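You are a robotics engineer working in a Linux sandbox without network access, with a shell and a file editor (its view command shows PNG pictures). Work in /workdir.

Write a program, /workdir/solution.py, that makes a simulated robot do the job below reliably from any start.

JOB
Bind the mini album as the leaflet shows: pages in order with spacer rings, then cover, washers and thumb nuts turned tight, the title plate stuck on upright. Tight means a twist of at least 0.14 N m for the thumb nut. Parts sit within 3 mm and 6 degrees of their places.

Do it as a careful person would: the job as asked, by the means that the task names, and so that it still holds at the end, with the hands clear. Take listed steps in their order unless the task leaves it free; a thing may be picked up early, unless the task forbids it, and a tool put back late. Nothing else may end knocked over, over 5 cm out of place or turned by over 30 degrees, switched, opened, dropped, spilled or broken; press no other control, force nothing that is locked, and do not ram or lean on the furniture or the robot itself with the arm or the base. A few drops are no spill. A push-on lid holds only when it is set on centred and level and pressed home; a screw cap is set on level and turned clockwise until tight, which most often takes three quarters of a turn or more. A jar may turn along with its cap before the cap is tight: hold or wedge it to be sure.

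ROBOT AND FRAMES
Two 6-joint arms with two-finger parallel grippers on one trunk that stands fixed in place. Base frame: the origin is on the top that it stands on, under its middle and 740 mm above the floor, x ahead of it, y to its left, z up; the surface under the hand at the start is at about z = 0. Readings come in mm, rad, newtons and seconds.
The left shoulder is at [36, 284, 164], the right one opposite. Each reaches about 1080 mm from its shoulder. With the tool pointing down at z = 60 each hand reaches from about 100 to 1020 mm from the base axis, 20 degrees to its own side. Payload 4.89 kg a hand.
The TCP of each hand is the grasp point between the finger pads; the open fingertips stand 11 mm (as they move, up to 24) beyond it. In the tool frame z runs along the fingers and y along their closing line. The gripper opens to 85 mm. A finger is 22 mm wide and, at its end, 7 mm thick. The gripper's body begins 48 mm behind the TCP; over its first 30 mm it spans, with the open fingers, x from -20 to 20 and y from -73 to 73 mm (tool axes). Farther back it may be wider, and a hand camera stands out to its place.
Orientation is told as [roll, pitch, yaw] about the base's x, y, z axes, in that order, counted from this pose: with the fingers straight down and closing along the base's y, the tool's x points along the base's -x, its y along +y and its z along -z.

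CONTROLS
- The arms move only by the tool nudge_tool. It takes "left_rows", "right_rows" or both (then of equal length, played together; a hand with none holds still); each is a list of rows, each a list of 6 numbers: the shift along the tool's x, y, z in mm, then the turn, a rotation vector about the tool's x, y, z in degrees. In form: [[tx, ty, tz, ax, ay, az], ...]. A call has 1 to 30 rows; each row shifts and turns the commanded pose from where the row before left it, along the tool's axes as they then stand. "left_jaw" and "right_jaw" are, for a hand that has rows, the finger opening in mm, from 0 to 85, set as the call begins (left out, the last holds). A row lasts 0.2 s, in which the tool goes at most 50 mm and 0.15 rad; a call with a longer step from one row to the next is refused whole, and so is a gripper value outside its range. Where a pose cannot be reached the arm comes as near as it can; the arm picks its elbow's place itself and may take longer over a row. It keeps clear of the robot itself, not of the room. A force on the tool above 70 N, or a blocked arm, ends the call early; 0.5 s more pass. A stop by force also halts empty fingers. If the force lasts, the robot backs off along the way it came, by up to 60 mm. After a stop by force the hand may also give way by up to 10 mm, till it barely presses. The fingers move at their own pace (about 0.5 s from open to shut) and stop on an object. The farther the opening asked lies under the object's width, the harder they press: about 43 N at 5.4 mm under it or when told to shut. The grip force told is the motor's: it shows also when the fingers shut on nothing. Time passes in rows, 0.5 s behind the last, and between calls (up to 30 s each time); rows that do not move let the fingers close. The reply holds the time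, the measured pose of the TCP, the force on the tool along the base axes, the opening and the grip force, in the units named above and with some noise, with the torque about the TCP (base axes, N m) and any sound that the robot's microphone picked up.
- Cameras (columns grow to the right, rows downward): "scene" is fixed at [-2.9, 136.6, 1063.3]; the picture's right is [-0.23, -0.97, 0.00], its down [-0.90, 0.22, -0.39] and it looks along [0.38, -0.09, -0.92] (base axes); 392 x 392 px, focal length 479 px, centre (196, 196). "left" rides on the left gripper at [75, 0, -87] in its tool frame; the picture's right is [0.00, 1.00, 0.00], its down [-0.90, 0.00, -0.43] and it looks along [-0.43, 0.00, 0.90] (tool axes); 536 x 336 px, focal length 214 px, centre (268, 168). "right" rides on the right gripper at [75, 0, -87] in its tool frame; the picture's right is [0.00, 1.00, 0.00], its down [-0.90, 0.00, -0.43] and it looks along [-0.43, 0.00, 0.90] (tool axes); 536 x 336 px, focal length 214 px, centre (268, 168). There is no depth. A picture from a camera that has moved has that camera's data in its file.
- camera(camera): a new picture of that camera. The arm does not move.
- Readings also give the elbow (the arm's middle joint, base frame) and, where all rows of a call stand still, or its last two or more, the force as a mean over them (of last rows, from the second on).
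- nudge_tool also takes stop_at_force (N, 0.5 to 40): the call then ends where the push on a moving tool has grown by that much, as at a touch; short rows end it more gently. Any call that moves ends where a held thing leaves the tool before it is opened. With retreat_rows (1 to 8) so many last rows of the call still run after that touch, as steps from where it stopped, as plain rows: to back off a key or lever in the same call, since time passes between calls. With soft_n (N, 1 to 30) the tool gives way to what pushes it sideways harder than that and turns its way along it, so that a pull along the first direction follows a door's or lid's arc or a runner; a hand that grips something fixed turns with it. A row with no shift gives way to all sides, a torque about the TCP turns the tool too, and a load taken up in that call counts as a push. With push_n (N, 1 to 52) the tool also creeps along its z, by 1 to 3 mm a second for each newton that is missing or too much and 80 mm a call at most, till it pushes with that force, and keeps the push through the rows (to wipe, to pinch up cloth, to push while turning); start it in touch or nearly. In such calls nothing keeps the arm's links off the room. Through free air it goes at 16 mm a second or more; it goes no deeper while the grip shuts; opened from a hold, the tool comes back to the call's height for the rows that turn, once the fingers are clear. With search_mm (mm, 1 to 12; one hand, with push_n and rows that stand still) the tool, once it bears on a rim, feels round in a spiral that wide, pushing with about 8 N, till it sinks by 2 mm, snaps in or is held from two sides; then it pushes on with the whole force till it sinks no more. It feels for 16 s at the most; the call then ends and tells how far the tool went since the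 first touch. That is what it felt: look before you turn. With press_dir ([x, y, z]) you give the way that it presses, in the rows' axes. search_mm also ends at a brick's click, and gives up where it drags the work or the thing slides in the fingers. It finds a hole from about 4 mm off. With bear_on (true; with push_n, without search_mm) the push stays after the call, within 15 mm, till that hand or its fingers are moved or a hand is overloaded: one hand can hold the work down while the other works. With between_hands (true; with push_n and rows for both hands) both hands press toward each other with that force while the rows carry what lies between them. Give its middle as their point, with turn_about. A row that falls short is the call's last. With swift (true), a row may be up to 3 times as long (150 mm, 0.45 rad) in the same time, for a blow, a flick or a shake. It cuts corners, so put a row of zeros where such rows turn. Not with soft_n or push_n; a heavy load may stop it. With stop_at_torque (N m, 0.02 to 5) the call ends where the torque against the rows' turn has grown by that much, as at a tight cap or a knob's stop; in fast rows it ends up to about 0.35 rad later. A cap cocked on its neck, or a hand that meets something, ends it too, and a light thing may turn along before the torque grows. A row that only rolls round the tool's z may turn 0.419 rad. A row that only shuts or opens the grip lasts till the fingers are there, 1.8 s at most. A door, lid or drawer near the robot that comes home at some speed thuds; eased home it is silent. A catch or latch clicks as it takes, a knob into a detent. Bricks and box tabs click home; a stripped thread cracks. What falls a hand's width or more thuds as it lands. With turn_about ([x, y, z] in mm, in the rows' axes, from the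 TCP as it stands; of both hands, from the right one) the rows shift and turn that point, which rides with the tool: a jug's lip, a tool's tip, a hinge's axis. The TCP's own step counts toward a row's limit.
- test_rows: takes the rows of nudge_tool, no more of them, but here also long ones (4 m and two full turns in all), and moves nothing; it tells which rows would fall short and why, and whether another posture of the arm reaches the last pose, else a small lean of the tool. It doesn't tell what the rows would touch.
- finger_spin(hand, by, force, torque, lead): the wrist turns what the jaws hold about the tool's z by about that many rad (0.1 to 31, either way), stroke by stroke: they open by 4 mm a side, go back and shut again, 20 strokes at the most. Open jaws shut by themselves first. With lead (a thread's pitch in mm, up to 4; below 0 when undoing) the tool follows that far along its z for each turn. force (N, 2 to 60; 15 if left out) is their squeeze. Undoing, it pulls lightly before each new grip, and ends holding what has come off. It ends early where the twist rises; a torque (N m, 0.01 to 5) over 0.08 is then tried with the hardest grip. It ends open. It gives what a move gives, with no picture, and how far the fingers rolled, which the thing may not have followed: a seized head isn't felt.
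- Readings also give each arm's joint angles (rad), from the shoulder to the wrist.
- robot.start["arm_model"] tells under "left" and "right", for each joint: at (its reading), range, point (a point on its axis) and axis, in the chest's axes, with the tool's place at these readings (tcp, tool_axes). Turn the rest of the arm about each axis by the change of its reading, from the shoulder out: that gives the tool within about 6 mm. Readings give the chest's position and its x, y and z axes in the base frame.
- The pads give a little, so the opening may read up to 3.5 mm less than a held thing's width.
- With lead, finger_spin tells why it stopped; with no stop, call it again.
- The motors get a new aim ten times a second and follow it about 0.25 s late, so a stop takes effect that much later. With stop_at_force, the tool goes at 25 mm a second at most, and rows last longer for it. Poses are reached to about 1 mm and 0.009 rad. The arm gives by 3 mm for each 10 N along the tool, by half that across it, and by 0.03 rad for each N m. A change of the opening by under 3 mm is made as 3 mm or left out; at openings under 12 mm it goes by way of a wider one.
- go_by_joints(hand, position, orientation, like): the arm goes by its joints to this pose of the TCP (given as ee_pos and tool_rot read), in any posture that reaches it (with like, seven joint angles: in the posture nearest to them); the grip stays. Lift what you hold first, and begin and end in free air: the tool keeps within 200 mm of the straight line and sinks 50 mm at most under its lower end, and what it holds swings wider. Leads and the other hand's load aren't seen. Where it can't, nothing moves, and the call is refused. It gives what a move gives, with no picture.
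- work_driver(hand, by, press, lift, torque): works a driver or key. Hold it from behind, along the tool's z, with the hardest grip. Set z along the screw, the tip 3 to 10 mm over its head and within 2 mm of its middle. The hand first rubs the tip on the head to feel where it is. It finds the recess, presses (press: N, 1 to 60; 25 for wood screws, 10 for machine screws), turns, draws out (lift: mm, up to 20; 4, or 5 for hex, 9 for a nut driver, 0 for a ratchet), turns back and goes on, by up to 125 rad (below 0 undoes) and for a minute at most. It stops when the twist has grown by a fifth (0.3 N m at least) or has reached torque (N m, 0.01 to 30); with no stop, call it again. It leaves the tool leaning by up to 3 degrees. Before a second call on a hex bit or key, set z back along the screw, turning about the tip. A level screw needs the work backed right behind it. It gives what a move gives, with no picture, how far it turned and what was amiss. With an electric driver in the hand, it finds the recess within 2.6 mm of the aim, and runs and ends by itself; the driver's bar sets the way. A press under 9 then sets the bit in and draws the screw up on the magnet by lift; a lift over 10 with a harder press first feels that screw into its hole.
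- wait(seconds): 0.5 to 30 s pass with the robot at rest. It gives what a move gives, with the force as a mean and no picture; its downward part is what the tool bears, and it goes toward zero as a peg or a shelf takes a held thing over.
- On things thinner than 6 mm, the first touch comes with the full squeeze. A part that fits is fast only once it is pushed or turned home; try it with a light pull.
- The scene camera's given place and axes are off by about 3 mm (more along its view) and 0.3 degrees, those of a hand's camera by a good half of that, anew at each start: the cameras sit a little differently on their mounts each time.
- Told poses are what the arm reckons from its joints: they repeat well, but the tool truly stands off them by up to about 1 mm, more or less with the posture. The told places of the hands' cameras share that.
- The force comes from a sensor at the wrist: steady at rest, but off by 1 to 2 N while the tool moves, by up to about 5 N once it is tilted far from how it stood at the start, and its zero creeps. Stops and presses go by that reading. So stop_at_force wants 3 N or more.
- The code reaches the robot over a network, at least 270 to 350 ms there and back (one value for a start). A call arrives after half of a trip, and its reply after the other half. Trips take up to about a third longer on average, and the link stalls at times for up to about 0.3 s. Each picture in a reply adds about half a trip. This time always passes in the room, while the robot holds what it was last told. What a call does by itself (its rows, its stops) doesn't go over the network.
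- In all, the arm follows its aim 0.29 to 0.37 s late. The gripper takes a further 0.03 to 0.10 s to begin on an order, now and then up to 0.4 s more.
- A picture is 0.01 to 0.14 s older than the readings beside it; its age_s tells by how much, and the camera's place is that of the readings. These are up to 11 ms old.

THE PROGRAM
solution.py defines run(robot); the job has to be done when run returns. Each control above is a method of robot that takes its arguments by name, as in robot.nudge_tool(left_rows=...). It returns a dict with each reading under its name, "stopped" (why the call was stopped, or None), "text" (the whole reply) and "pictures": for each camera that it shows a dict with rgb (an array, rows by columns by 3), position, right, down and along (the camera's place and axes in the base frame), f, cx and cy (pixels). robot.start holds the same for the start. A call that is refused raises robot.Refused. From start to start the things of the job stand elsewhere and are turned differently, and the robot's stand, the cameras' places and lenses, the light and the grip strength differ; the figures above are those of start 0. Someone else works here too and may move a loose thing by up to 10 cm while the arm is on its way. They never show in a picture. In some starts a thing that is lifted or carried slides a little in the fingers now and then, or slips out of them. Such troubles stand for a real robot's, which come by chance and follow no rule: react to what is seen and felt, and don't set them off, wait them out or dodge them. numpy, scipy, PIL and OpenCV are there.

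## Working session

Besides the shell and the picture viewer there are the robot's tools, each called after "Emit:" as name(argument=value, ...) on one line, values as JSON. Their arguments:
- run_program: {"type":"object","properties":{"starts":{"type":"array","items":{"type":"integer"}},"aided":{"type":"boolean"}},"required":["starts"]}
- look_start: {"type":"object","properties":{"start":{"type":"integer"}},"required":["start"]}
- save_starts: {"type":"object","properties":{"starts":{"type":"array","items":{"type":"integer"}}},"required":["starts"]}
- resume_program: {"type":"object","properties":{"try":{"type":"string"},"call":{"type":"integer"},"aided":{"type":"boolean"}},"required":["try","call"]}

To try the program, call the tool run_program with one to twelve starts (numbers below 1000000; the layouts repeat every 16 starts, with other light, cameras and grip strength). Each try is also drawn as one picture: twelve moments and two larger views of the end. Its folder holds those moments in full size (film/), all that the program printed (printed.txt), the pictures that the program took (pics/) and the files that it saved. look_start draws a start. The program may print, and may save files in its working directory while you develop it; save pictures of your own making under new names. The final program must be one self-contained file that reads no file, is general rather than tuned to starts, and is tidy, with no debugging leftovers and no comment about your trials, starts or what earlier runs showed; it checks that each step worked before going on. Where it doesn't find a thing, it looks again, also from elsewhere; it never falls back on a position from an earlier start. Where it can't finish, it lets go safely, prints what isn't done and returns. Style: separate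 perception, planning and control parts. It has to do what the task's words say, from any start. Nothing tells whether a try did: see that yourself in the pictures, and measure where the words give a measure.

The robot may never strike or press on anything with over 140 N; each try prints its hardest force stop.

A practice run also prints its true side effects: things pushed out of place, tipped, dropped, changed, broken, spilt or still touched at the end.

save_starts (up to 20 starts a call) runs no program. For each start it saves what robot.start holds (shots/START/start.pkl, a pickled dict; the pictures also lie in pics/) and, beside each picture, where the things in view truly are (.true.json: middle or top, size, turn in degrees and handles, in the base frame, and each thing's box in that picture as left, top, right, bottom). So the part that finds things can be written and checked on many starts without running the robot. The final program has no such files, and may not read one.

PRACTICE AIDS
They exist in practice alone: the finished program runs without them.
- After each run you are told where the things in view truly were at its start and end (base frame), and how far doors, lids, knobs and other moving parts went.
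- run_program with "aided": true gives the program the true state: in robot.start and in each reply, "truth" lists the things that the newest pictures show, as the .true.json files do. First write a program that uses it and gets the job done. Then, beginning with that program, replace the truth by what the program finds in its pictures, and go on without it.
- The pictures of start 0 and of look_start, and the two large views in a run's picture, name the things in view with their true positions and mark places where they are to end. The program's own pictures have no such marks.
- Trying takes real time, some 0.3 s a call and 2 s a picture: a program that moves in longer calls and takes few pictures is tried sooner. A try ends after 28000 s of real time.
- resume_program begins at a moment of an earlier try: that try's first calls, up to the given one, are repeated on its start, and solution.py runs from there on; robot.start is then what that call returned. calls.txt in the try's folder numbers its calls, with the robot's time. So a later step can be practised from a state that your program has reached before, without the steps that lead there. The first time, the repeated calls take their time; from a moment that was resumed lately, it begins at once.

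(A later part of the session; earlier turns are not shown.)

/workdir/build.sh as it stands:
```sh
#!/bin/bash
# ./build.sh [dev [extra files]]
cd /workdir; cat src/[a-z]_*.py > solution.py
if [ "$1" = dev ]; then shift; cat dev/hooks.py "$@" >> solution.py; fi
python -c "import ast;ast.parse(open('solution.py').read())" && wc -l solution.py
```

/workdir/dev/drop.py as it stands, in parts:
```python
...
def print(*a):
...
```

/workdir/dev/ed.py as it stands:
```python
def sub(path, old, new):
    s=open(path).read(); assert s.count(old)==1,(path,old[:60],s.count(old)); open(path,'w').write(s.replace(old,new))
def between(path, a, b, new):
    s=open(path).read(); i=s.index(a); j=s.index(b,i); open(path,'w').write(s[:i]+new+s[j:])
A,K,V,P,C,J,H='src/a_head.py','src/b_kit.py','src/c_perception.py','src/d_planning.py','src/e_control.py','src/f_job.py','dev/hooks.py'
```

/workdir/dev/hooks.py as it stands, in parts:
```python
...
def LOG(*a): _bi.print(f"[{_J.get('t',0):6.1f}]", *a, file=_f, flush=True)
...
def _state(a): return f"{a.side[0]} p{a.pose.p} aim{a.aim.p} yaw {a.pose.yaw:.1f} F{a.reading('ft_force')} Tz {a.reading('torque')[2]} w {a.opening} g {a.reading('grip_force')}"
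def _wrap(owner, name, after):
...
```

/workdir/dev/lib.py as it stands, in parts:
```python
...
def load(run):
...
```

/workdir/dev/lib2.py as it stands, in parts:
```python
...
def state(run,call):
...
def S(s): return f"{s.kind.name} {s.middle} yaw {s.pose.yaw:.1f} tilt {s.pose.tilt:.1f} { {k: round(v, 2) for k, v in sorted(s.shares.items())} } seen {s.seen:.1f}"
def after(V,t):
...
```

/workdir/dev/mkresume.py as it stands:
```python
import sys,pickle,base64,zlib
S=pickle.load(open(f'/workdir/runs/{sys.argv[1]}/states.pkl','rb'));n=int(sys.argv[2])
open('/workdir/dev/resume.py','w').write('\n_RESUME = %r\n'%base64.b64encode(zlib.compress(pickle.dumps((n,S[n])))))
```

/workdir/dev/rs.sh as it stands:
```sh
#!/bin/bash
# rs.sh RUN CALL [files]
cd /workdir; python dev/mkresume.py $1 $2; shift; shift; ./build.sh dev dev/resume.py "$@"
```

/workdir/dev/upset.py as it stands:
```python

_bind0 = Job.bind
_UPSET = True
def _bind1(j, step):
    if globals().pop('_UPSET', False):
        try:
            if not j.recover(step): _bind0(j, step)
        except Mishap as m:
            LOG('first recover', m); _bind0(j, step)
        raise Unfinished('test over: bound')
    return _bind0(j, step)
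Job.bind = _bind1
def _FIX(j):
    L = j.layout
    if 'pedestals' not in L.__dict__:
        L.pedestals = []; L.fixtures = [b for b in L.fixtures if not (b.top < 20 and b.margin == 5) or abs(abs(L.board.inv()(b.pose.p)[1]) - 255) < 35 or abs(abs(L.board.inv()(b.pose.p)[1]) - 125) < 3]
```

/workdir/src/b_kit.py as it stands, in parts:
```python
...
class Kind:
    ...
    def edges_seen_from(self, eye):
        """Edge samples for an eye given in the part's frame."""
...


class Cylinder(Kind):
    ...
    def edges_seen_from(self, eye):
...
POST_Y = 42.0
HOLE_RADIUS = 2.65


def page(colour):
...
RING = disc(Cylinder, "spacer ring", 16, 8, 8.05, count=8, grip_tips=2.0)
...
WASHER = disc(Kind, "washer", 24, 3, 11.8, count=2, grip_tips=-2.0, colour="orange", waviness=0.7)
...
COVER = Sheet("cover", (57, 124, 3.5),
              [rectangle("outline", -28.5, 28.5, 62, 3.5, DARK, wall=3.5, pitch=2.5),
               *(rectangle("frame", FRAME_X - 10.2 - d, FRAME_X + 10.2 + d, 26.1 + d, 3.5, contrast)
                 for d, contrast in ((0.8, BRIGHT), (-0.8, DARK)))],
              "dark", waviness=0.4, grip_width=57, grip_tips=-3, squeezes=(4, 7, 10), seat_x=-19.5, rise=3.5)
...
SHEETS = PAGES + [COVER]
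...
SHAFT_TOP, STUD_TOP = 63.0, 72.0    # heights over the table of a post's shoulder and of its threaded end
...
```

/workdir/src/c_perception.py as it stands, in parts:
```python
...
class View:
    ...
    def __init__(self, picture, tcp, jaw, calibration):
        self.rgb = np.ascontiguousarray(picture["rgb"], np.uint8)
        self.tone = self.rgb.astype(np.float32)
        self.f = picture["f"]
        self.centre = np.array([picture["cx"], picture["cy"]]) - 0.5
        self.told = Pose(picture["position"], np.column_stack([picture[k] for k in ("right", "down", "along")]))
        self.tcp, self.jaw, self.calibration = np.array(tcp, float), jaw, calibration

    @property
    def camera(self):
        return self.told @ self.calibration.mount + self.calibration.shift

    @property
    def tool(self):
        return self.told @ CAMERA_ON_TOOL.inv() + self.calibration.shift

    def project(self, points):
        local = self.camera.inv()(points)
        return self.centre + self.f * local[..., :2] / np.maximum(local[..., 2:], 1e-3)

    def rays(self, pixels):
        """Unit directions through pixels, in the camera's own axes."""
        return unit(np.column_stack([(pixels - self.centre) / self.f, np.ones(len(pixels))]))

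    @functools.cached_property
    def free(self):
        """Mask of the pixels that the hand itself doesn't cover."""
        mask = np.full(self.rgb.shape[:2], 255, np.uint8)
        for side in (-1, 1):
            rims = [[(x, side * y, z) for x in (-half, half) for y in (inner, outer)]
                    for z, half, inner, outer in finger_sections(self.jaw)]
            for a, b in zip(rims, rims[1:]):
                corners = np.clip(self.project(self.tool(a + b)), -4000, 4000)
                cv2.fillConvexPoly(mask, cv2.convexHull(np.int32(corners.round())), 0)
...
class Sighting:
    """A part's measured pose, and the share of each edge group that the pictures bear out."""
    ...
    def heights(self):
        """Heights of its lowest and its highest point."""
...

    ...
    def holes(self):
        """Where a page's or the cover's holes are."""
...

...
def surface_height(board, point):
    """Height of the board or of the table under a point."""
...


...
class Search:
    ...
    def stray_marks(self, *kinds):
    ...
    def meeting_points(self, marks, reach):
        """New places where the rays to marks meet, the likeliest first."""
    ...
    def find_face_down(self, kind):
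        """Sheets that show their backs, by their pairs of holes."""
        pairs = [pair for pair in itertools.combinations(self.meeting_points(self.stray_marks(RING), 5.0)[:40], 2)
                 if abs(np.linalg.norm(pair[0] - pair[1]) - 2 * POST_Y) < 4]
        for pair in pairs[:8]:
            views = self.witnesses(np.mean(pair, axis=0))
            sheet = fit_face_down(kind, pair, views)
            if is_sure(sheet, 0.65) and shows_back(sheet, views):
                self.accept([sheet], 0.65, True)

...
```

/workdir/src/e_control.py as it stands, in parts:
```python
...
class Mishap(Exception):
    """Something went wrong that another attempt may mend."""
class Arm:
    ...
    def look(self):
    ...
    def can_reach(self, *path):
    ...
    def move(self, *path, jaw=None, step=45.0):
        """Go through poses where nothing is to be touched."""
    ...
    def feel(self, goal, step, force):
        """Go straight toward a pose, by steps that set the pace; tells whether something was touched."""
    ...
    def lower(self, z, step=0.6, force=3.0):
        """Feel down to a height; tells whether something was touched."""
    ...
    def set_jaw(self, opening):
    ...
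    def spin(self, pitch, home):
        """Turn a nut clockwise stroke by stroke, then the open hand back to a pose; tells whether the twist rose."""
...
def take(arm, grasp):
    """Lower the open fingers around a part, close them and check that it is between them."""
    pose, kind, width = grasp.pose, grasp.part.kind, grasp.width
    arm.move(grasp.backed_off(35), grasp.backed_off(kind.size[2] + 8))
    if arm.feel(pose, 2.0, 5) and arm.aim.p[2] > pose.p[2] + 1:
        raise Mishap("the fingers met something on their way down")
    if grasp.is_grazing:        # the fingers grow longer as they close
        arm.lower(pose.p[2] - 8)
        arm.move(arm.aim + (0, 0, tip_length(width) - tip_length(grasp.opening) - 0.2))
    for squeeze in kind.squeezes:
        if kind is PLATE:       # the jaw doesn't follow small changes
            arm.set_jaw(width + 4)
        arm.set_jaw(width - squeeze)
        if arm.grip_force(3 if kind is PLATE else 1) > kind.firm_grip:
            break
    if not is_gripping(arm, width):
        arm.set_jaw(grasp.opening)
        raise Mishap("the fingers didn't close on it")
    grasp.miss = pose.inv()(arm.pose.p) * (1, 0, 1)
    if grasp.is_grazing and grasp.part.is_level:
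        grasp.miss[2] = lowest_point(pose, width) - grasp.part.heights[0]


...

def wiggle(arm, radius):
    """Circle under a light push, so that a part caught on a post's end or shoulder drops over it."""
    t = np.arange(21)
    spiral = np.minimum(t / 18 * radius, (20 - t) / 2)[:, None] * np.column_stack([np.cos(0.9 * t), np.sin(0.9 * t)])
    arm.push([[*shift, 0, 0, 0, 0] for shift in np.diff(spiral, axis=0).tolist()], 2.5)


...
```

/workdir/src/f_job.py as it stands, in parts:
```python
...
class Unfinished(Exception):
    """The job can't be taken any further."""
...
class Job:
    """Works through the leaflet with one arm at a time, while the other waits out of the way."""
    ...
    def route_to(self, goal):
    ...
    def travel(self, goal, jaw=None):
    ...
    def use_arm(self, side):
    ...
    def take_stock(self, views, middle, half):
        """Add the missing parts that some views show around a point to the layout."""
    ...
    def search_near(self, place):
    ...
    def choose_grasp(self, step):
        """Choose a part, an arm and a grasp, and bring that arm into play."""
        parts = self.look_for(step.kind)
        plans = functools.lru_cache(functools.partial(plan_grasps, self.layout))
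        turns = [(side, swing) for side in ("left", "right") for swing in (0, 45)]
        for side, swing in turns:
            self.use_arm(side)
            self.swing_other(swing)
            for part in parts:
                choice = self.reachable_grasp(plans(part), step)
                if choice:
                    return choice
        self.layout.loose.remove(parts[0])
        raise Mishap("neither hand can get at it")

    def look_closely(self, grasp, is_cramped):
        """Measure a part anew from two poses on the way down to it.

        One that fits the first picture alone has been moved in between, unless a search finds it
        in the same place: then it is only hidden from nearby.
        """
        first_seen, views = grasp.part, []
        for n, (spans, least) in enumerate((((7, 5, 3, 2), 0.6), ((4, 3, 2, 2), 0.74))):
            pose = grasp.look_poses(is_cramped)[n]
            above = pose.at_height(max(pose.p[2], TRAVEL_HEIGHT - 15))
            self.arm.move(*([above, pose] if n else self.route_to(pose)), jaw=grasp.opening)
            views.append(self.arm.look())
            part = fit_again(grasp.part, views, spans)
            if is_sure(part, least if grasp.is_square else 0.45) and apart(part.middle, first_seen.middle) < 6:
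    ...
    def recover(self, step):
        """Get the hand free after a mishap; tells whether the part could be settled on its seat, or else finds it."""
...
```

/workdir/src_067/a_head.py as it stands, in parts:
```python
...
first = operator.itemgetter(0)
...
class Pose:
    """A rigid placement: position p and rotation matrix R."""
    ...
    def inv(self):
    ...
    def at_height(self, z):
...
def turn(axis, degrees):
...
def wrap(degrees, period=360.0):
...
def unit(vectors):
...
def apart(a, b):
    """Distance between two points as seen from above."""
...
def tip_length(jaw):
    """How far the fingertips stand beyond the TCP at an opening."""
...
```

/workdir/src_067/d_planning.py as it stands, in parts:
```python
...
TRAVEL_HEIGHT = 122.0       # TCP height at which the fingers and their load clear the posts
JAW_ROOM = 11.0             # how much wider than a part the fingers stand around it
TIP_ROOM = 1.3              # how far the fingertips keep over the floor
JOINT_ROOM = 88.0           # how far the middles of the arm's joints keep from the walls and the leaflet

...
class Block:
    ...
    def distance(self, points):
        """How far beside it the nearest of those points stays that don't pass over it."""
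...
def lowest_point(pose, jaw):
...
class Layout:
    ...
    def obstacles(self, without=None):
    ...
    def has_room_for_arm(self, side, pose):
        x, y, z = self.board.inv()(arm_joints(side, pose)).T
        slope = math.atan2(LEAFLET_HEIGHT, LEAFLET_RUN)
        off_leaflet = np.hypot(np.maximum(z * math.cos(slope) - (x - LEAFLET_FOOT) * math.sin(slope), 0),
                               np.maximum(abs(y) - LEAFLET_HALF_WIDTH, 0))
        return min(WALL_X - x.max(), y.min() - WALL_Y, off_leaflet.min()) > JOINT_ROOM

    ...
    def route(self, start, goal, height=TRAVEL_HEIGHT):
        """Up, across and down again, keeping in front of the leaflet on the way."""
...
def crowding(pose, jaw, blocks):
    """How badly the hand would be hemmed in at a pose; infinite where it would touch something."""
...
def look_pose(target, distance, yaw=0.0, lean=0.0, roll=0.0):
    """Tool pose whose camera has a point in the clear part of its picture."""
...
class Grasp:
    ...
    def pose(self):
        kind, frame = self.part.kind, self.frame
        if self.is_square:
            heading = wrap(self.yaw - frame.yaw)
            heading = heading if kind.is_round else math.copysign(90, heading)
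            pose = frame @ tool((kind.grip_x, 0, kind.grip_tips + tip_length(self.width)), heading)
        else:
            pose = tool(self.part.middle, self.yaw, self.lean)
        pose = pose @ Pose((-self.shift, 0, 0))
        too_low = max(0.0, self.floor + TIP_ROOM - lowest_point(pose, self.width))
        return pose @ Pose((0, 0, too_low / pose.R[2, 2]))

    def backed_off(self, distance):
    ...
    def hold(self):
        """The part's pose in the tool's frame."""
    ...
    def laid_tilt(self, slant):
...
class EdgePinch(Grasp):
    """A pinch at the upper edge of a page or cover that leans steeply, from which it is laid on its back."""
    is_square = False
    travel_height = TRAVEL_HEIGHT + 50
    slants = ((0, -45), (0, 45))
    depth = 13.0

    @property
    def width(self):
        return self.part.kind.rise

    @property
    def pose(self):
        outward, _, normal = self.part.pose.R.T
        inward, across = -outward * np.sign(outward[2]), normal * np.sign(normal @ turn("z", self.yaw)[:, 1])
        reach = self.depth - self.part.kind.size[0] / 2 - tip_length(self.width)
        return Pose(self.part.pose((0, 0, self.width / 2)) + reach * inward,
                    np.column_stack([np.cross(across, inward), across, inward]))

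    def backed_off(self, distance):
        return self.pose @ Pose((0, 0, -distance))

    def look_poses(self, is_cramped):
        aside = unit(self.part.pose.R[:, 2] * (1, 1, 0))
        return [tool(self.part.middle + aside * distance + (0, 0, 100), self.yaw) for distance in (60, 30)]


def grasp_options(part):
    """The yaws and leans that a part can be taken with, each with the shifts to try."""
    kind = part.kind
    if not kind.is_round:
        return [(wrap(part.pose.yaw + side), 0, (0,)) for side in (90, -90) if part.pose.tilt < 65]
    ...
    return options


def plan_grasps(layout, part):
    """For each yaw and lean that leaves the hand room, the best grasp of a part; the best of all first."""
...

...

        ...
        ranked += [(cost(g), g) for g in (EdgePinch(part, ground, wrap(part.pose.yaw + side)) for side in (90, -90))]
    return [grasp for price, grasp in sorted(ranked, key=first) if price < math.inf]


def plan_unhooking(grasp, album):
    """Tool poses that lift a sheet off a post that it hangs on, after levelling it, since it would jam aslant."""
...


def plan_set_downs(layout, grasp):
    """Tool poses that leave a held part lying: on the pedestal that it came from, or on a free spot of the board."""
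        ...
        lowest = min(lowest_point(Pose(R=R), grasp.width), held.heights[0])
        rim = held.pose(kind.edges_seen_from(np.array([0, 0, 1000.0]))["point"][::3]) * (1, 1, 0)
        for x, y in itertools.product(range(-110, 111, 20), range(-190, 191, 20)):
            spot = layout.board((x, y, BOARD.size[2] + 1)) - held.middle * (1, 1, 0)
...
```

```bash
cd /workdir && python - <<'EOF'
import sys; sys.path.insert(0,'dev')
from ed import *
sub(V, '''        pairs = [pair for pair in itertools.combinations(self.meeting_points(self.stray_marks(RING), 5.0)[:40], 2)
                 if abs(np.linalg.norm(pair[0] - pair[1]) - 2 * POST_Y) < 4]
        for pair in pairs[:8]:''', '''        holes = self.meeting_points(self.stray_marks(RING), 5.0)[:40]
        pairs = [(a, b) for n, b in enumerate(holes) for a in holes[:n] if abs(np.linalg.norm(a - b) - 2 * POST_Y) < 4]
        for pair in pairs[:12]:''')
sub(V, '''    @property
    def score(self):''', '''    @property
    def rim(self):
        """Points along its outline."""
        edges = np.concatenate(self.kind.edges)
        return self.pose(edges["point"][np.isin(edges["group"], ("outline", "rim", "label"))][::2])

    def levelling(self, pivot, share=1.0):
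        """The motion that turns it about a point till it lies level, or a share of the way."""
        R = spin(unit(np.cross(self.pose.R[:, 2], (0, 0, 1))) * math.radians(self.pose.tilt) * share)
        return Pose(pivot - R @ pivot, R)

    @property
    def fallen(self):
        """How it lies after falling over on its back."""
        return Sighting(self.kind, self.levelling(self.rim[self.rim[:, 2].argmin()]) @ self.pose)

    @property
    def score(self):''')
sub(P, '''off_leaflet.min()) > JOINT_ROOM''', '''z.min(), off_leaflet.min()) > JOINT_ROOM''')
sub(P, '''keep from the walls and the leaflet''', '''keep from the table, the walls and the leaflet''')
sub(P, '''    @property
    def opening(self):
        return self.width + JAW_ROOM
''', '''    @property
    def squeezes(self):
        return self.part.kind.squeezes

    @property
    def opening(self):
        return self.width + JAW_ROOM
''')
sub(P, '''            pose = tool(self.part.middle, self.yaw, self.lean)
        pose = pose @ Pose((-self.shift, 0, 0))
        too_low''', '''            pose = tool(self.part.middle, self.yaw, self.lean)
        return self.over_floor(pose @ Pose((-self.shift, 0, 0)))

    def over_floor(self, pose):
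        too_low''')
sub(P, '''    depth = 13.0
''', '''    squeezes = (20,)
    depth = 13.0
''')
sub(P, '''def grasp_options(part):''', '''class Flip(Grasp):
    """A slanting grasp across one end of a page or cover that lies on its face, from which it is swung over."""
    is_square = False
    travel_height = TRAVEL_HEIGHT + 100
    squeezes = COVER.squeezes
    swing = 118.0

    @property
    def slants(self):
        return ((self.lean + self.swing, 0),)

    @property
    def end(self):
        """The end of the sheet that is taken, as the sign of its y."""
        return np.sign(self.part.pose.R[:, 1] @ turn("z", self.yaw)[:, 0])

    @property
    def width(self):
        return self.part.kind.size[0]

    @property
    def pose(self):
        corner = self.part.pose((0, self.end * TAB_Y, 10))
        R = self.part.pose.R @ turn("x", 180) @ tool((0, 0, 0), -90 * self.end, self.lean).R
        return self.over_floor(Pose(corner, R) @ Pose((11, 0, -tip_length(self.width))))

    def look_poses(self, is_cramped):
        return [look_pose(self.part.middle, distance, self.yaw, lean) for distance, lean in ((220, 10 - 20 * is_cramped), (175, -30))]


def grasp_options(part):''')
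sub(K, '''HOLE_RADIUS = 2.65
''', '''HOLE_RADIUS = 2.65
TAB_Y = 43.5
''')
sub(P, '''    return [grasp for price, grasp in sorted''', '''    if part.kind in SHEETS and part.pose.tilt > 145:
        flips = [Flip(part, ground, wrap(part.pose.yaw + side), lean) for side in (90, -90) for lean in (-55, -42)]
        ranked += [(cost(g) + g.lean, g) for g in flips]
    return [grasp for price, grasp in sorted''')
between(P, 'def plan_unhooking(grasp, album):', 'def plan_set_downs', '''def hook(part, album):
    """The hole by which a sheet hangs on a post, if it does."""
    return next((hole for hole, y in itertools.product(part.holes, (-POST_Y, POST_Y))
                 if apart(hole, album((0, y, 0))) < 4 and hole[2] < STUD_TOP + 2), None)


def plan_unhooking(grasp, album):
    """Tool poses that lift a sheet off a post that it hangs on, after levelling it, since it would jam aslant."""
    hole = hook(grasp.part, album)
    if hole is None or not grasp.is_square:
        return []
    arc = [grasp.part.levelling(hole, k / 5) @ grasp.pose for k in range(1, 6)]
    return arc + [arc[-1].at_height(TRAVEL_HEIGHT)]


def plan_shoves(layout, part):
    """Strokes of the shut fingers, as first and last pose, that push a part to where it lies free; the best first."""
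    blocks, ground = layout.obstacles(without=part), surface_height(layout.board, part.middle)
    rim, height = part.rim, max(ground, part.rim[:, 2].min() - part.kind.rise) + TIP_ROOM + tip_length(0)

    def room(points):
        return min(block.distance(points) for block in blocks if block.is_certain)

    ranked = []
    for heading in range(0, 360, 30) if part.kind.is_round else part.pose.yaw + np.arange(4) * 90:
        ahead, aside, _ = turn("z", heading).T
        if not part.kind.is_round and abs(ahead @ part.pose.R[:, 2]) > 0.4:
            continue        # it would topple
        behind = part.middle + ahead * (((rim - part.middle) @ ahead).min() - 15)
        for length in (25, 50, 75, 100):
            stages = [ahead * s for s in np.arange(0, length + 1, 12.5)]
            jam = min(room(rim), 0) - min(room(rim + stage) for stage in stages)
            landing = room((rim + stages[-1]) * (1, 1, 0) + (0, 0, ground + 1))
            for offset, yaw in itertools.product((0,) if part.kind.is_round else (0, -10, 10), (heading, heading + 180)):
                start = tool(behind + aside * offset, wrap(yaw)).at_height(height)
                cost = (max(crowding(start + stage, 0, blocks) for stage in stages) + 4 * max(jam, 0) - 2 * min(landing, 15)
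                        + length / 15 + abs(offset) / 10 + abs(start.yaw) / 60)
                ranked.append((cost, (start, start + ahead * (length + 4))))
    return [stroke for cost, stroke in sorted(ranked, key=first)[:12] if cost < math.inf]


''')
sub(P, '''        rim = held.pose(kind.edges_seen_from(np.array([0, 0, 1000.0]))["point"][::3]) * (1, 1, 0)
''', '''        rim = (held if kind.is_round else held.fallen).rim * (1, 1, 0)
''')
sub(C, '''        arm.move(arm.aim + (0, 0, tip_length(width) - tip_length(grasp.opening) - 0.2))
    for squeeze in kind.squeezes:''', '''        arm.move(arm.aim @ Pose((0, 0, tip_length(grasp.opening) - tip_length(width) + 0.2)))
    for squeeze in grasp.squeezes:''')
sub(C, '''def wiggle(arm, radius):''', '''def shove(arm, start, end):
    """Come down with shut fingers behind a part and push it along."""
    arm.set_jaw(0)
    if arm.lower(start.p[2], step=2.5, force=5) and arm.aim.p[2] > start.p[2] + 2:
        raise Mishap("the fingers met something on their way down")
    arm.feel(end, 4.0, 5)
    arm.move(arm.aim + 3 * unit(start.p - end.p))


def wiggle(arm, radius):''')
sub(J, '''        self.layout.loose.remove(parts[0])
        raise Mishap("neither hand can get at it")
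''', '''        self.layout.loose.remove(parts[0])
        self.push_free(parts[0])
        raise Mishap("neither hand could get at it")

    def push_free(self, part):
        """Push a part that can't be grasped out of its nook, and see where it has come to lie."""
        strokes = plan_shoves(self.layout, part) if hook(part, self.album) is None else []
        for side in (self.arm.side, self.other.side) if strokes else ():
            self.use_arm(side)
            for start, end in strokes:
                if self.can_reach(*self.route_to(start), end, *self.layout.route(end, self.layout.home)):
                    self.travel(start.at_height(max(part.heights[1] + 30, start.p[2])), jaw=0)
                    shove(self.arm, start, end)
                    self.search_near(end.p)
                    return
''')
EOF
cat > dev/t24.py <<'EOF'
exec(open('/workdir/dev/lib2.py').read())
for run,call,t in [('069_start62',419,615.6),('069_start70',365,549.4)]:
    j=state(run,call)
    V=after(load(run),t);n=len(j.layout.loose)
    j.take_stock(V,j.album.p,180)
    for s in j.layout.loose[n:]:
        t0=time.time();R=plan_shoves(j.layout,s);print(S(s),time.time()-t0)
        for a,b in R[:5]: print('  ',a.p,round(a.yaw),b.p,[j.layout.has_room_for_arm(x,a) for x in ('left','right')])
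run='068_start1017';V=load(run);j=state(run,239);n=len(j.layout.loose)
j.take_stock(V[2:15],j.layout.board.p,480);s=j.layout.loose[n];print(S(s))
for g in plan_grasps(j.layout,s):
    print(type(g).__name__,round(g.yaw),g.lean,g.end,g.pose.p,g.pose.R[:,2],round(g.pose.yaw),'low',round(lowest_point(g.pose,g.width),1),g.laying_slant,round(g.laid_tilt(g.laying_slant)),[j.layout.has_room_for_arm(x,g.pose) for x in ('left','right')])
    t0=time.time()
    for p in plan_set_downs(j.layout,g)[:3]: h=Sighting(s.kind,p@g.hold);print('     ',p.p,round(p.yaw),h.heights,h.fallen.middle,round(h.fallen.pose.tilt),round(lowest_point(p,56)),round(time.time()-t0,1))
EOF
python dev/t24.py
```

```text
purple page [288.14  29.48  32.88] yaw 10.7 tilt 58.5 {'hole': 0.76, 'outline': 0.94, 'photo': 0.97} seen 4.5 0.5053493976593018
   [265.74  93.87  42.67] -79 [280.47  16.25  42.67] [np.True_, np.True_]
   [265.74  93.87  42.67] 101 [280.47  16.25  42.67] [np.True_, np.True_]
   [265.74  93.87  42.67] -79 [285.13  -8.31  42.67] [np.True_, np.True_]
   [265.74  93.87  42.67] 101 [285.13  -8.31  42.67] [np.True_, np.True_]
   [292.48 -47.01  42.67] -79 [273.08  55.16  42.67] [np.True_, np.True_]
purple page [330.68 -13.35  29.33] yaw 8.0 tilt 45.1 {'hole': 0.9, 'outline': 0.81, 'photo': 0.99} seen 4.7 0.5343618392944336
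   [311.5   51.58  40.41] -82 [325.91 -51.42  40.41] [np.True_, np.True_]
   [311.5   51.58  40.41] 98 [325.91 -51.42  40.41] [np.True_, np.True_]
   [311.5   51.58  40.41] -82 [322.45 -26.66  40.41] [np.True_, np.True_]
   [311.5   51.58  40.41] 98 [322.45 -26.66  40.41] [np.True_, np.True_]
   [331.26 -89.67  40.41] -82 [316.85  13.33  40.41] [np.True_, np.True_]
green page [ 221.15 -107.09   12.97] yaw -78.3 tilt 179.3 {'hole': 0.89, 'outline': 1.0} seen 2.3
Flip 12 -55 1.0 [275.87 -95.64  29.9 ] [-0.81 -0.17 -0.57] 12 low 9.3 (63.0, 0) 62 [np.False_, np.False_]
      [172.24  65.84 105.55] 0 (np.float64(9.00000512086536), np.float64(120.11790345456652)) [179.81  65.84  12.91] 0 45 1.4
      [152.24  65.88 105.55] 0 (np.float64(9.000007535859076), np.float64(120.11790586956022)) [159.81  65.88  12.91] 0 45 1.4
      [172.28  85.84 105.55] 0 (np.float64(9.000001570616085), np.float64(120.11789990431723)) [179.84  85.84  12.91] 0 45 1.4
Flip -168 -55 -1.0 [ 167.97 -117.98   30.1 ] [ 0.8   0.16 -0.58] -168 low 9.3 (63.0, 0) 62 [np.True_, np.True_]
      [253.81  85.99 104.85] -90 (np.float64(9.00000384112721), np.float64(120.1179021748334)) [253.81  75.1   20.74] 0 44 1.4
      [253.85 105.99 104.85] -90 (np.float64(9.00000029087792), np.float64(120.11789862458411)) [253.85  95.1   20.74] 0 44 1.4
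      [173.74 125.84 104.85] 0 (np.float64(8.999994470117514), np.float64(120.11789280382371)) [184.62 125.84  20.74] 0 44 1.4
Flip 12 -42 1.0 [270.32 -96.78  31.69] [-0.66 -0.14 -0.74] 12 low 9.3 (76.0, 0) 62 [np.True_, np.True_]
      [173.38  65.84  99.73] 0 (np.float64(9.000005120865353), np.float64(120.11790345456652)) [179.81  65.84  12.91] 0 17 1.4
      [153.38  65.88  99.73] 0 (np.float64(9.00000753585907), np.float64(120.11790586956023)) [159.81  65.88  12.91] 0 17 1.4
      [173.42  85.84  99.73] 0 (np.float64(9.000001570616078), np.float64(120.11789990431724)) [179.84  85.84  12.91] 0 17 1.4
Flip -168 -42 -1.0 [ 173.07 -116.91   31.79] [ 0.65  0.13 -0.75] -168 low 9.3 (76.0, 0) 62 [np.True_, np.True_]
      [253.81  85.08  99.44] -90 (np.float64(9.00000384112721), np.float64(120.11790217483343)) [253.81  75.1   20.74] 0 16 1.4
      [253.85 105.08  99.44] -90 (np.float64(9.000000290877935), np.float64(120.11789862458416)) [253.85  95.1   20.74] 0 16 1.4
      [174.64 125.84  99.44] 0 (np.float64(8.9999944701175), np.float64(120.11789280382372)) [184.62 125.84  20.74] 0 16 1.4
```

```bash
cd /workdir && python - <<'EOF'
import sys; sys.path.insert(0,'dev')
from ed import *
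sub(P, "max(ground, part.rim[:, 2].min() - part.kind.rise)", "max(ground, part.heights[0])")
EOF
dev/rs.sh 069_start70 293 dev/upset.py
```

```text
2138 solution.py
```

Emit:
resume_program(try="069_start70", call=293, aided=true)

```text
start 70: the program ran to its end; ended at 1770 s after 717 calls; force stops 0; side effects: none; picture: runs/070_start70/film.png
truly, at the start (base frame, mm): album page middle [370.0, -220.0, 21.0], turned -90.0 degrees; spacer ring middle [286.0, 35.0, 12.0], turned -71.0 degrees; spacer ring middle [202.0, -203.0, 12.0], turned 80.0 degrees; album page middle [265.0, 290.0, 21.0], turned -90.0 degrees; spacer ring middle [117.0, 123.0, 4.0], turned 16.0 degrees; spacer ring middle [213.0, -126.0, 12.0], turned -153.0 degrees; album page middle [470.0, 290.0, 21.0], turned -90.0 degrees; spacer ring middle [424.0, -37.0, 12.0], turned 150.0 degrees; spacer ring middle [393.0, 121.0, 12.0], turned 162.0 degrees; album page middle [265.0, -220.0, 21.0], turned -90.0 degrees; spacer ring middle [183.0, 81.0, 8.0], turned 6.0 degrees; spacer ring middle [338.0, 209.0, 12.0], turned -175.0 degrees; album front cover middle [471.0, -220.0, 18.0], turned -90.0 degrees; title plate middle [370.0, 290.0, 19.0], turned -90.0 degrees; flower washer middle [460.0, 160.0, 18.0], turned -90.0 degrees; flower washer middle [460.0, -90.0, 18.0], turned -90.0 degrees
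truly, at the end (base frame, mm): album page middle [371.0, 35.0, 17.0], turned -90.0 degrees; spacer ring middle [202.0, -203.0, 12.0], turned 80.0 degrees; album page middle [371.0, 35.0, 28.0], turned -90.0 degrees; spacer ring middle [390.0, -7.0, 41.0], turned 15.0 degrees; spacer ring middle [391.0, 77.0, 41.0], turned -153.0 degrees; album page middle [371.0, 35.0, 39.0], turned -90.0 degrees; album page middle [323.0, -12.0, 28.0], turned -86.0 degrees; spacer ring middle [183.0, 81.0, 8.0], turned 6.0 degrees; album front cover middle [471.0, -220.0, 18.0], turned -90.0 degrees; title plate middle [370.0, 290.0, 19.0], turned -90.0 degrees; flower washer middle [460.0, 160.0, 18.0], turned -90.0 degrees; flower washer middle [460.0, -90.0, 18.0], turned -90.0 degrees; thumb nut middle [470.0, 95.0, 14.0], turned -90.0 degrees; thumb nut middle [147.0, -65.0, 6.0], turned 15.0 degrees; album back cover middle [371.0, 35.0, 40.0], turned -90.0 degrees; album project board middle [355.0, 35.0, 8.0], turned -90.0 degrees
purple page at 44 mm: the fingers met something on their way down
purple page at 44 mm: the fingers met something on their way down
purple page at 44 mm: the fingers met something on their way down
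purple page at 44 mm: the fingers met something on their way down
purple page at 44 mm: the fingers met something on their way down
purple page at 44 mm: the fingers met something on their way down
purple page at 44 mm: the fingers met something on their way down
purple page at 44 mm: the fingers met something on their way down
purple page at 44 mm: the fingers met something on their way down
Stopped: the purple page at 44 mm couldn't be bound
Not done: purple page at 44 mm; spacer ring on the left post at 47 mm; spacer ring on the right post at 47 mm; cover at 55 mm; washer on the left post at 59 mm; washer on the right post at 59 mm; thumb nut on the left post at 62 mm; thumb nut on the right post at 62 mm; title plate at 59 mm
```

```bash
cd /workdir && cat dev/last.sh; cat > dev/last.sh <<'EOF'
#!/bin/bash
d=$(ls -d /workdir/runs/* | tail -1); echo $d
grep -v "weigh\|seated\|calibrate" $d/log.txt | sed -E "s/stock \[.*(\('[^(]*\))\] missing/stock ..\1 missing/" | tail -${1:-30} | cut -c1-${2:-220}
EOF
dev/last.sh
```

```text
#!/bin/bash
cd /workdir; d=$(ls -dt runs/* | head -1); grep -v "seated\|shift [0-9]* \[" $d/log.txt | sed 's/stock \[.*(\([^(]*\)\] missing/stock .. (\1] missing/' | cut -c1-${2:-200} | head -${1:-30}
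/workdir/runs/070_start70
[ 895.5] stock ..('page', 328, -14, 29, 0.95, 43) missing []
[ 942.7]    touch to 33.4 r p[314.4  52.3  41.3] aim[314.47  51.75  41.3 ] yaw -87.0 F[-1.1, 0.1, 0.4] Tz -0.02 w 0.0 g 24.9
[ 942.7] >> purple page at 44 mm: the fingers met something on their way down
[ 942.7] == recover call 529 purple page at 44 mm
[1029.5] stock ..('page', 327, -14, 28, 0.97, 42) missing []
[1076.8]    touch to 33.4 r p[312.9  53.5  40.3] aim[313.42  52.18  40.3 ] yaw -86.6 F[-1.6, 0.2, 1.5] Tz -0.03 w 0.0 g 31.6
[1076.8] >> purple page at 44 mm: the fingers met something on their way down
[1076.8] == recover call 609 purple page at 44 mm
[1162.7] stock ..('page', 326, -14, 28, 0.97, 41) missing []
[1211.4]    touch to 33.4 r p[312.5  51.9  40.9] aim[312.57  51.26  40.9 ] yaw -86.7 F[-1.8, 0.3, 1.4] Tz -0.02 w 0.0 g 26.9
[1211.4] >> purple page at 44 mm: the fingers met something on their way down
[1211.4] == recover call 689 purple page at 44 mm
[1297.6] stock ..('page', 326, -15, 28, 0.95, 41) missing []
[1357.3]    touch to 33.4 r p[312.7  52.1  41.3] aim[312.54  51.25  41.3 ] yaw -86.5 F[-1.9, 0.1, 1.2] Tz -0.02 w 0.0 g 31.8
[1357.3] >> purple page at 44 mm: the fingers met something on their way down
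[1357.3] == recover call 769 purple page at 44 mm
[1444.4] stock ..('page', 326, -15, 28, 0.92, 41) missing []
[1493.7]    touch to 33.4 r p[312.2  51.8  40.9] aim[312.53  51.21  40.9 ] yaw -86.7 F[-1.8, 0.2, 1.3] Tz -0.03 w 0.0 g 29.9
[1493.7] >> purple page at 44 mm: the fingers met something on their way down
[1493.7] == recover call 849 purple page at 44 mm
[1580.3] stock ..('page', 326, -15, 28, 0.95, 41) missing []
[1630.7]    touch to 33.4 r p[312.2  52.   40.7] aim[312.61  51.17  40.7 ] yaw -86.8 F[-2.1, 0.7, 1.5] Tz -0.03 w 0.0 g 32.0
[1630.7] >> purple page at 44 mm: the fingers met something on their way down
[1630.7] == recover call 929 purple page at 44 mm
[1716.6] stock ..('page', 326, -15, 28, 0.93, 41) missing []
[1766.0]    touch to 33.4 r p[312.5  51.3  41. ] aim[312.5  50.8  41. ] yaw -86.6 F[-1.6, 0.6, 1.7] Tz -0.04 w 0.0 g 30.9
[1766.0] >> purple page at 44 mm: the fingers met something on their way down
[1766.0] >> Stopped: the purple page at 44 mm couldn't be bound
[1770.0] >> Not done: purple page at 44 mm; spacer ring on the left post at 47 mm; spacer ring on the right post at 47 mm; cover at 55 mm; washer on the left post at 59 mm; washer on the right post at 59 mm; thumb nut on
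[1770.0] end, cpu 110.332804315
```

```bash
cd /workdir && python - <<'EOF'
import sys; sys.path.insert(0,'dev')
from ed import *
sub(V, '''("outline", "rim", "label"))][::2])''', '''("outline", "rim", "label"))][::3])''')
EOF
python dev/t24.py | head -12; sed -i 's/^            if not j.recover(step): _bind0(j, step)/            globals()["ATTEMPTS"] = 4\n&/' dev/upset.py; dev/rs.sh 069_start70 293 dev/upset.py
```

```text
purple page [288.14  29.48  32.88] yaw 10.7 tilt 58.5 {'hole': 0.76, 'outline': 0.94, 'photo': 0.97} seen 4.5 0.4922659397125244
   [264.17 102.1   33.4 ] -79 [269.58  73.61  33.4 ] [np.True_, np.True_]
   [264.17 102.1   33.4 ] 101 [269.58  73.61  33.4 ] [np.True_, np.True_]
   [292.48 -47.01  33.4 ] -79 [282.41   6.04  33.4 ] [np.True_, np.True_]
   [292.48 -47.01  33.4 ] 101 [282.41   6.04  33.4 ] [np.True_, np.True_]
   [302.3  -45.15  33.4 ] -79 [296.89 -16.66  33.4 ] [np.True_, np.True_]
purple page [330.68 -13.35  29.33] yaw 8.0 tilt 45.1 {'hole': 0.9, 'outline': 0.81, 'photo': 0.99} seen 4.7 0.509314775466919
   [310.32  60.04  33.4 ] -82 [324.73 -42.96  33.4 ] [np.True_, np.True_]
   [310.32  60.04  33.4 ] 98 [324.73 -42.96  33.4 ] [np.True_, np.True_]
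   [310.32  60.04  33.4 ] -82 [321.26 -18.2   33.4 ] [np.True_, np.True_]
   [310.32  60.04  33.4 ] 98 [321.26 -18.2   33.4 ] [np.True_, np.True_]
   [331.26 -89.67  33.4 ] -82 [316.85  13.33  33.4 ] [np.True_, np.True_]
2139 solution.py
```

Emit:
resume_program(try="069_start70", call=293, aided=true)

```text
start 70: the program ran to its end; ended at 670 s after 65 calls; force stops 0; side effects: none; picture: runs/071_start70/film.png
truly, at the start (base frame, mm): album page middle [370.0, -220.0, 21.0], turned -90.0 degrees; spacer ring middle [286.0, 35.0, 12.0], turned -71.0 degrees; spacer ring middle [202.0, -203.0, 12.0], turned 80.0 degrees; album page middle [265.0, 290.0, 21.0], turned -90.0 degrees; spacer ring middle [117.0, 123.0, 4.0], turned 16.0 degrees; spacer ring middle [213.0, -126.0, 12.0], turned -153.0 degrees; album page middle [470.0, 290.0, 21.0], turned -90.0 degrees; spacer ring middle [424.0, -37.0, 12.0], turned 150.0 degrees; spacer ring middle [393.0, 121.0, 12.0], turned 162.0 degrees; album page middle [265.0, -220.0, 21.0], turned -90.0 degrees; spacer ring middle [183.0, 81.0, 8.0], turned 6.0 degrees; spacer ring middle [338.0, 209.0, 12.0], turned -175.0 degrees; album front cover middle [471.0, -220.0, 18.0], turned -90.0 degrees; title plate middle [370.0, 290.0, 19.0], turned -90.0 degrees; flower washer middle [460.0, 160.0, 18.0], turned -90.0 degrees; flower washer middle [460.0, -90.0, 18.0], turned -90.0 degrees
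truly, at the end (base frame, mm): album page middle [371.0, 35.0, 17.0], turned -90.0 degrees; spacer ring middle [202.0, -203.0, 12.0], turned 80.0 degrees; album page middle [370.0, 35.0, 28.0], turned -90.0 degrees; album page middle [371.0, 35.0, 39.0], turned -90.0 degrees; album page middle [371.0, 35.0, 50.0], turned -90.0 degrees; spacer ring middle [183.0, 81.0, 8.0], turned 6.0 degrees; album front cover middle [471.0, -220.0, 18.0], turned -90.0 degrees; title plate middle [370.0, 290.0, 19.0], turned -90.0 degrees; flower washer middle [460.0, 160.0, 18.0], turned -90.0 degrees; flower washer middle [460.0, -90.0, 18.0], turned -90.0 degrees; thumb nut middle [470.0, 95.0, 14.0], turned -90.0 degrees; thumb nut middle [147.0, -65.0, 6.0], turned 15.0 degrees; album back cover middle [371.0, 35.0, 40.0], turned -90.0 degrees; album project board middle [355.0, 35.0, 8.0], turned -90.0 degrees; album leaflet middle [616.0, 35.0, 133.0], turned -90.0 degrees
Stopped: test over: bound
Not done: purple page at 44 mm; spacer ring on the left post at 47 mm; spacer ring on the right post at 47 mm; cover at 55 mm; washer on the left post at 59 mm; washer on the right post at 59 mm; thumb nut on the left post at 62 mm; thumb nut on the right post at 62 mm; title plate at 59 mm
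```

```bash
cd /workdir && dev/last.sh
```

```text
/workdir/runs/071_start70
[   0.0] == recover call 293 purple page at 44 mm
[ 561.1]    touch to 40.5 l p[ 259.2 -220.4   43.1] aim[ 259.2  -220.48   43.1 ] yaw -90.3 F[0.8, 0.9, -0.5] Tz 0.02 w 24.1 g 39.5
[ 602.8] stock ..('page', 265, -220, 20, 0.97, 0) missing []
[ 607.5] == bind call 330 purple page at 44 mm
[ 612.8]    again #9 purple page [ 264.91 -221.01   20.79] yaw -0.1 tilt 0 {'hole': 1.0, 'outline': 1.0, 'photo': 1.0} seen 1.0 moved [-0.41 -0.12  0.19] [('page', [265.0, -220.0, 21.0], -90.0, 0)]
[ 615.1]    again #10 purple page [ 265.06 -220.93   20.01] yaw -0.2 tilt 0 {'hole': 1.0, 'outline': 0.99, 'photo': 1.0} seen 1.8 moved [ 0.16  0.08 -0.78] [('page', [265.0, -220.0, 21.0], -90.0, 0)]
[ 623.4]    took purple page shift 0 l p[ 259.1 -221.    42.8] aim[ 259.06 -220.91   43.41] yaw -90.4 F[0.9, 0.1, -0.7] Tz 0.02 w 24.1 g 40.0 want [ 259.06 -220.91   43.41]
[ 626.4]    inhand #11 purple page [-0.22 -0.01  0.  ] 0.29 {'outline': 0.93, 'photo': 1.0, 'hole': 0.83} 0.68 [371.71  34.36  98.74] [('page', [371.0, 35.0, 100.0], -90.0, 0)]
[ 633.5]    touch to 96.6 l p[365.5  34.2  97.8] aim[365.24  34.57  97.8 ] yaw -90.0 F[0.4, -1.0, -0.4] Tz -0.01 w 24.1 g 39.8
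[ 638.5]    push 2.5 l p[365.4  34.2  90.4] aim[365.24  34.57  89.78] yaw -90.0 F[0.3, 0.7, 1.8] Tz 0.02 w 24.1 g 40.3
[ 640.1]    touch to 87.6 l p[365.9  34.2  90.5] aim[365.24  34.57  90.5 ] yaw -90.0 F[0.4, -0.1, -0.3] Tz 0.01 w 24.1 g 39.6
[ 645.1]    push 2.5 l p[365.4  34.   90.5] aim[365.24  34.57  89.88] yaw -90.0 F[1.0, 0.5, 1.9] Tz 0.01 w 24.1 g 39.8
[ 646.6]    touch to 87.6 l p[365.4  33.9  90.6] aim[365.24  34.57  90.6 ] yaw -90.0 F[1.7, 0.0, 0.8] Tz 0.02 w 24.1 g 39.8
[ 651.7]    push 2.5 l p[365.9  34.3  85. ] aim[365.24  34.57  84.38] yaw -90.1 F[-0.1, -0.2, 0.2] Tz -0.03 w 24.1 g 39.4
[ 656.8]    touch to 69.0 l p[365.4  34.3  71.8] aim[365.24  34.57  71.8 ] yaw -90.0 F[1.2, 0.5, 0.3] Tz 0.01 w 24.1 g 39.3
[ 666.9] >> Stopped: test over: bound
[ 670.0] >> Not done: purple page at 44 mm; spacer ring on the left post at 47 mm; spacer ring on the right post at 47 mm; cover at 55 mm; washer on the left post at 59 mm; washer on the right post at 59 mm; thumb nut on
[ 670.0] end, cpu 1.354125444
```

```bash
cd /workdir && cat > dev/stress.py <<'EOF'

import random as _random
_DROPS = {'orange page': 1, 'green page': 2, 'yellow page': 3, 'purple page': 3, 'cover': 2}
_put_on, _bind2 = Job.put_on, Job.bind
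class _Dropped(Exception): pass
def _dropping(j, step):
    arm = j.arm
    if 'rng' not in _J: _J['rng'] = _random.Random(int(abs(arm.robot.start['left_ee_pos'][0] * 977)) + _J.get('call0', 0)); _J['done'] = {}
    rng = _J['rng']; n = _J['done'].get(id(step), 0)
    if n < _DROPS.get(step.kind.name, 0):
        _J['done'][id(step)] = n + 1
        goal = (j.album @ step.seat @ j.grasp.hold.inv()).at_height(TRAVEL_HEIGHT)
        j.travel(goal)
        for _ in range(20):
            wild = rng.random() < 0.3
            pose = Pose(goal.p + (rng.uniform(-60, 50), rng.uniform(-75, 75), 8 + 30 * wild),
                        turn('z', rng.uniform(-25, 25)) @ turn('y', rng.uniform(-20, 20) * (1 + 2 * wild)) @ turn('x', rng.uniform(-8, 8)) @ goal.R)
            if j.can_reach(pose, pose @ Pose((0, 0, -25))): break
        arm.move(pose)
        arm.set_jaw(step.kind.grip_width + 8); arm.set_jaw(step.kind.grip_width - step.kind.squeezes[-1])
        arm.move(goal + (0, 0, 30), goal)
        v = arm.look()
        LOG('DROP', step, pose.p - goal.p, [(t['centre'], t['yaw'], t['tilt']) for t in v.truth if step.kind.name[-4:] in t['name'] and (t['tilt'] > 1 or abs(t['yaw'] + 90) > 2)])
        raise _Dropped()
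    return _put_on(j, step)
def _bind3(j, step):
    again = False
    while True:
        try:
            if again:
                try:
                    if j.recover(step): return
                except Mishap as m: LOG('first recover', m)
            return _bind2(j, step)
        except _Dropped: again = True
Job.put_on, Job.bind = _dropping, _bind3
_bs = Job.bind
def _bind4(j, step):
    if step.kind is WASHER and 'washer' not in _DROPS: raise Unfinished('test over')
    return _bs(j, step)
Job.bind = _bind4
def print(*a):
    LOG('>>', *a)
    if str(a[0]).startswith(('Stopped', 'The album')): _bi.print(*a)
_wrap(None, 'shove', lambda r, a, s, e: LOG('   SHOVED', s.p, e.p, _state(a)))
_wrap(None, 'take', lambda r, a, g: type(g) is not Grasp and LOG('   SPECIAL', type(g).__name__, g.yaw, g.lean))
EOF
cat > dev/sum.sh <<'EOF'
#!/bin/bash
for d in /workdir/runs/$1*; do echo "## $(basename $d)"; grep "DROP\|SHOVED\|SPECIAL\|>> \|Error\|first recover\|refused" $d/log.txt | grep -v ">> bound: spacer\|Not done" | sed -E 's/ at [0-9]+ mm//; s/; the commanded.*//; s/ [lr] p\[.*//' | cut -c1-${2:-150}; done
EOF
chmod +x dev/sum.sh; ./build.sh dev dev/stress.py
```

```text
2166 solution.py
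```

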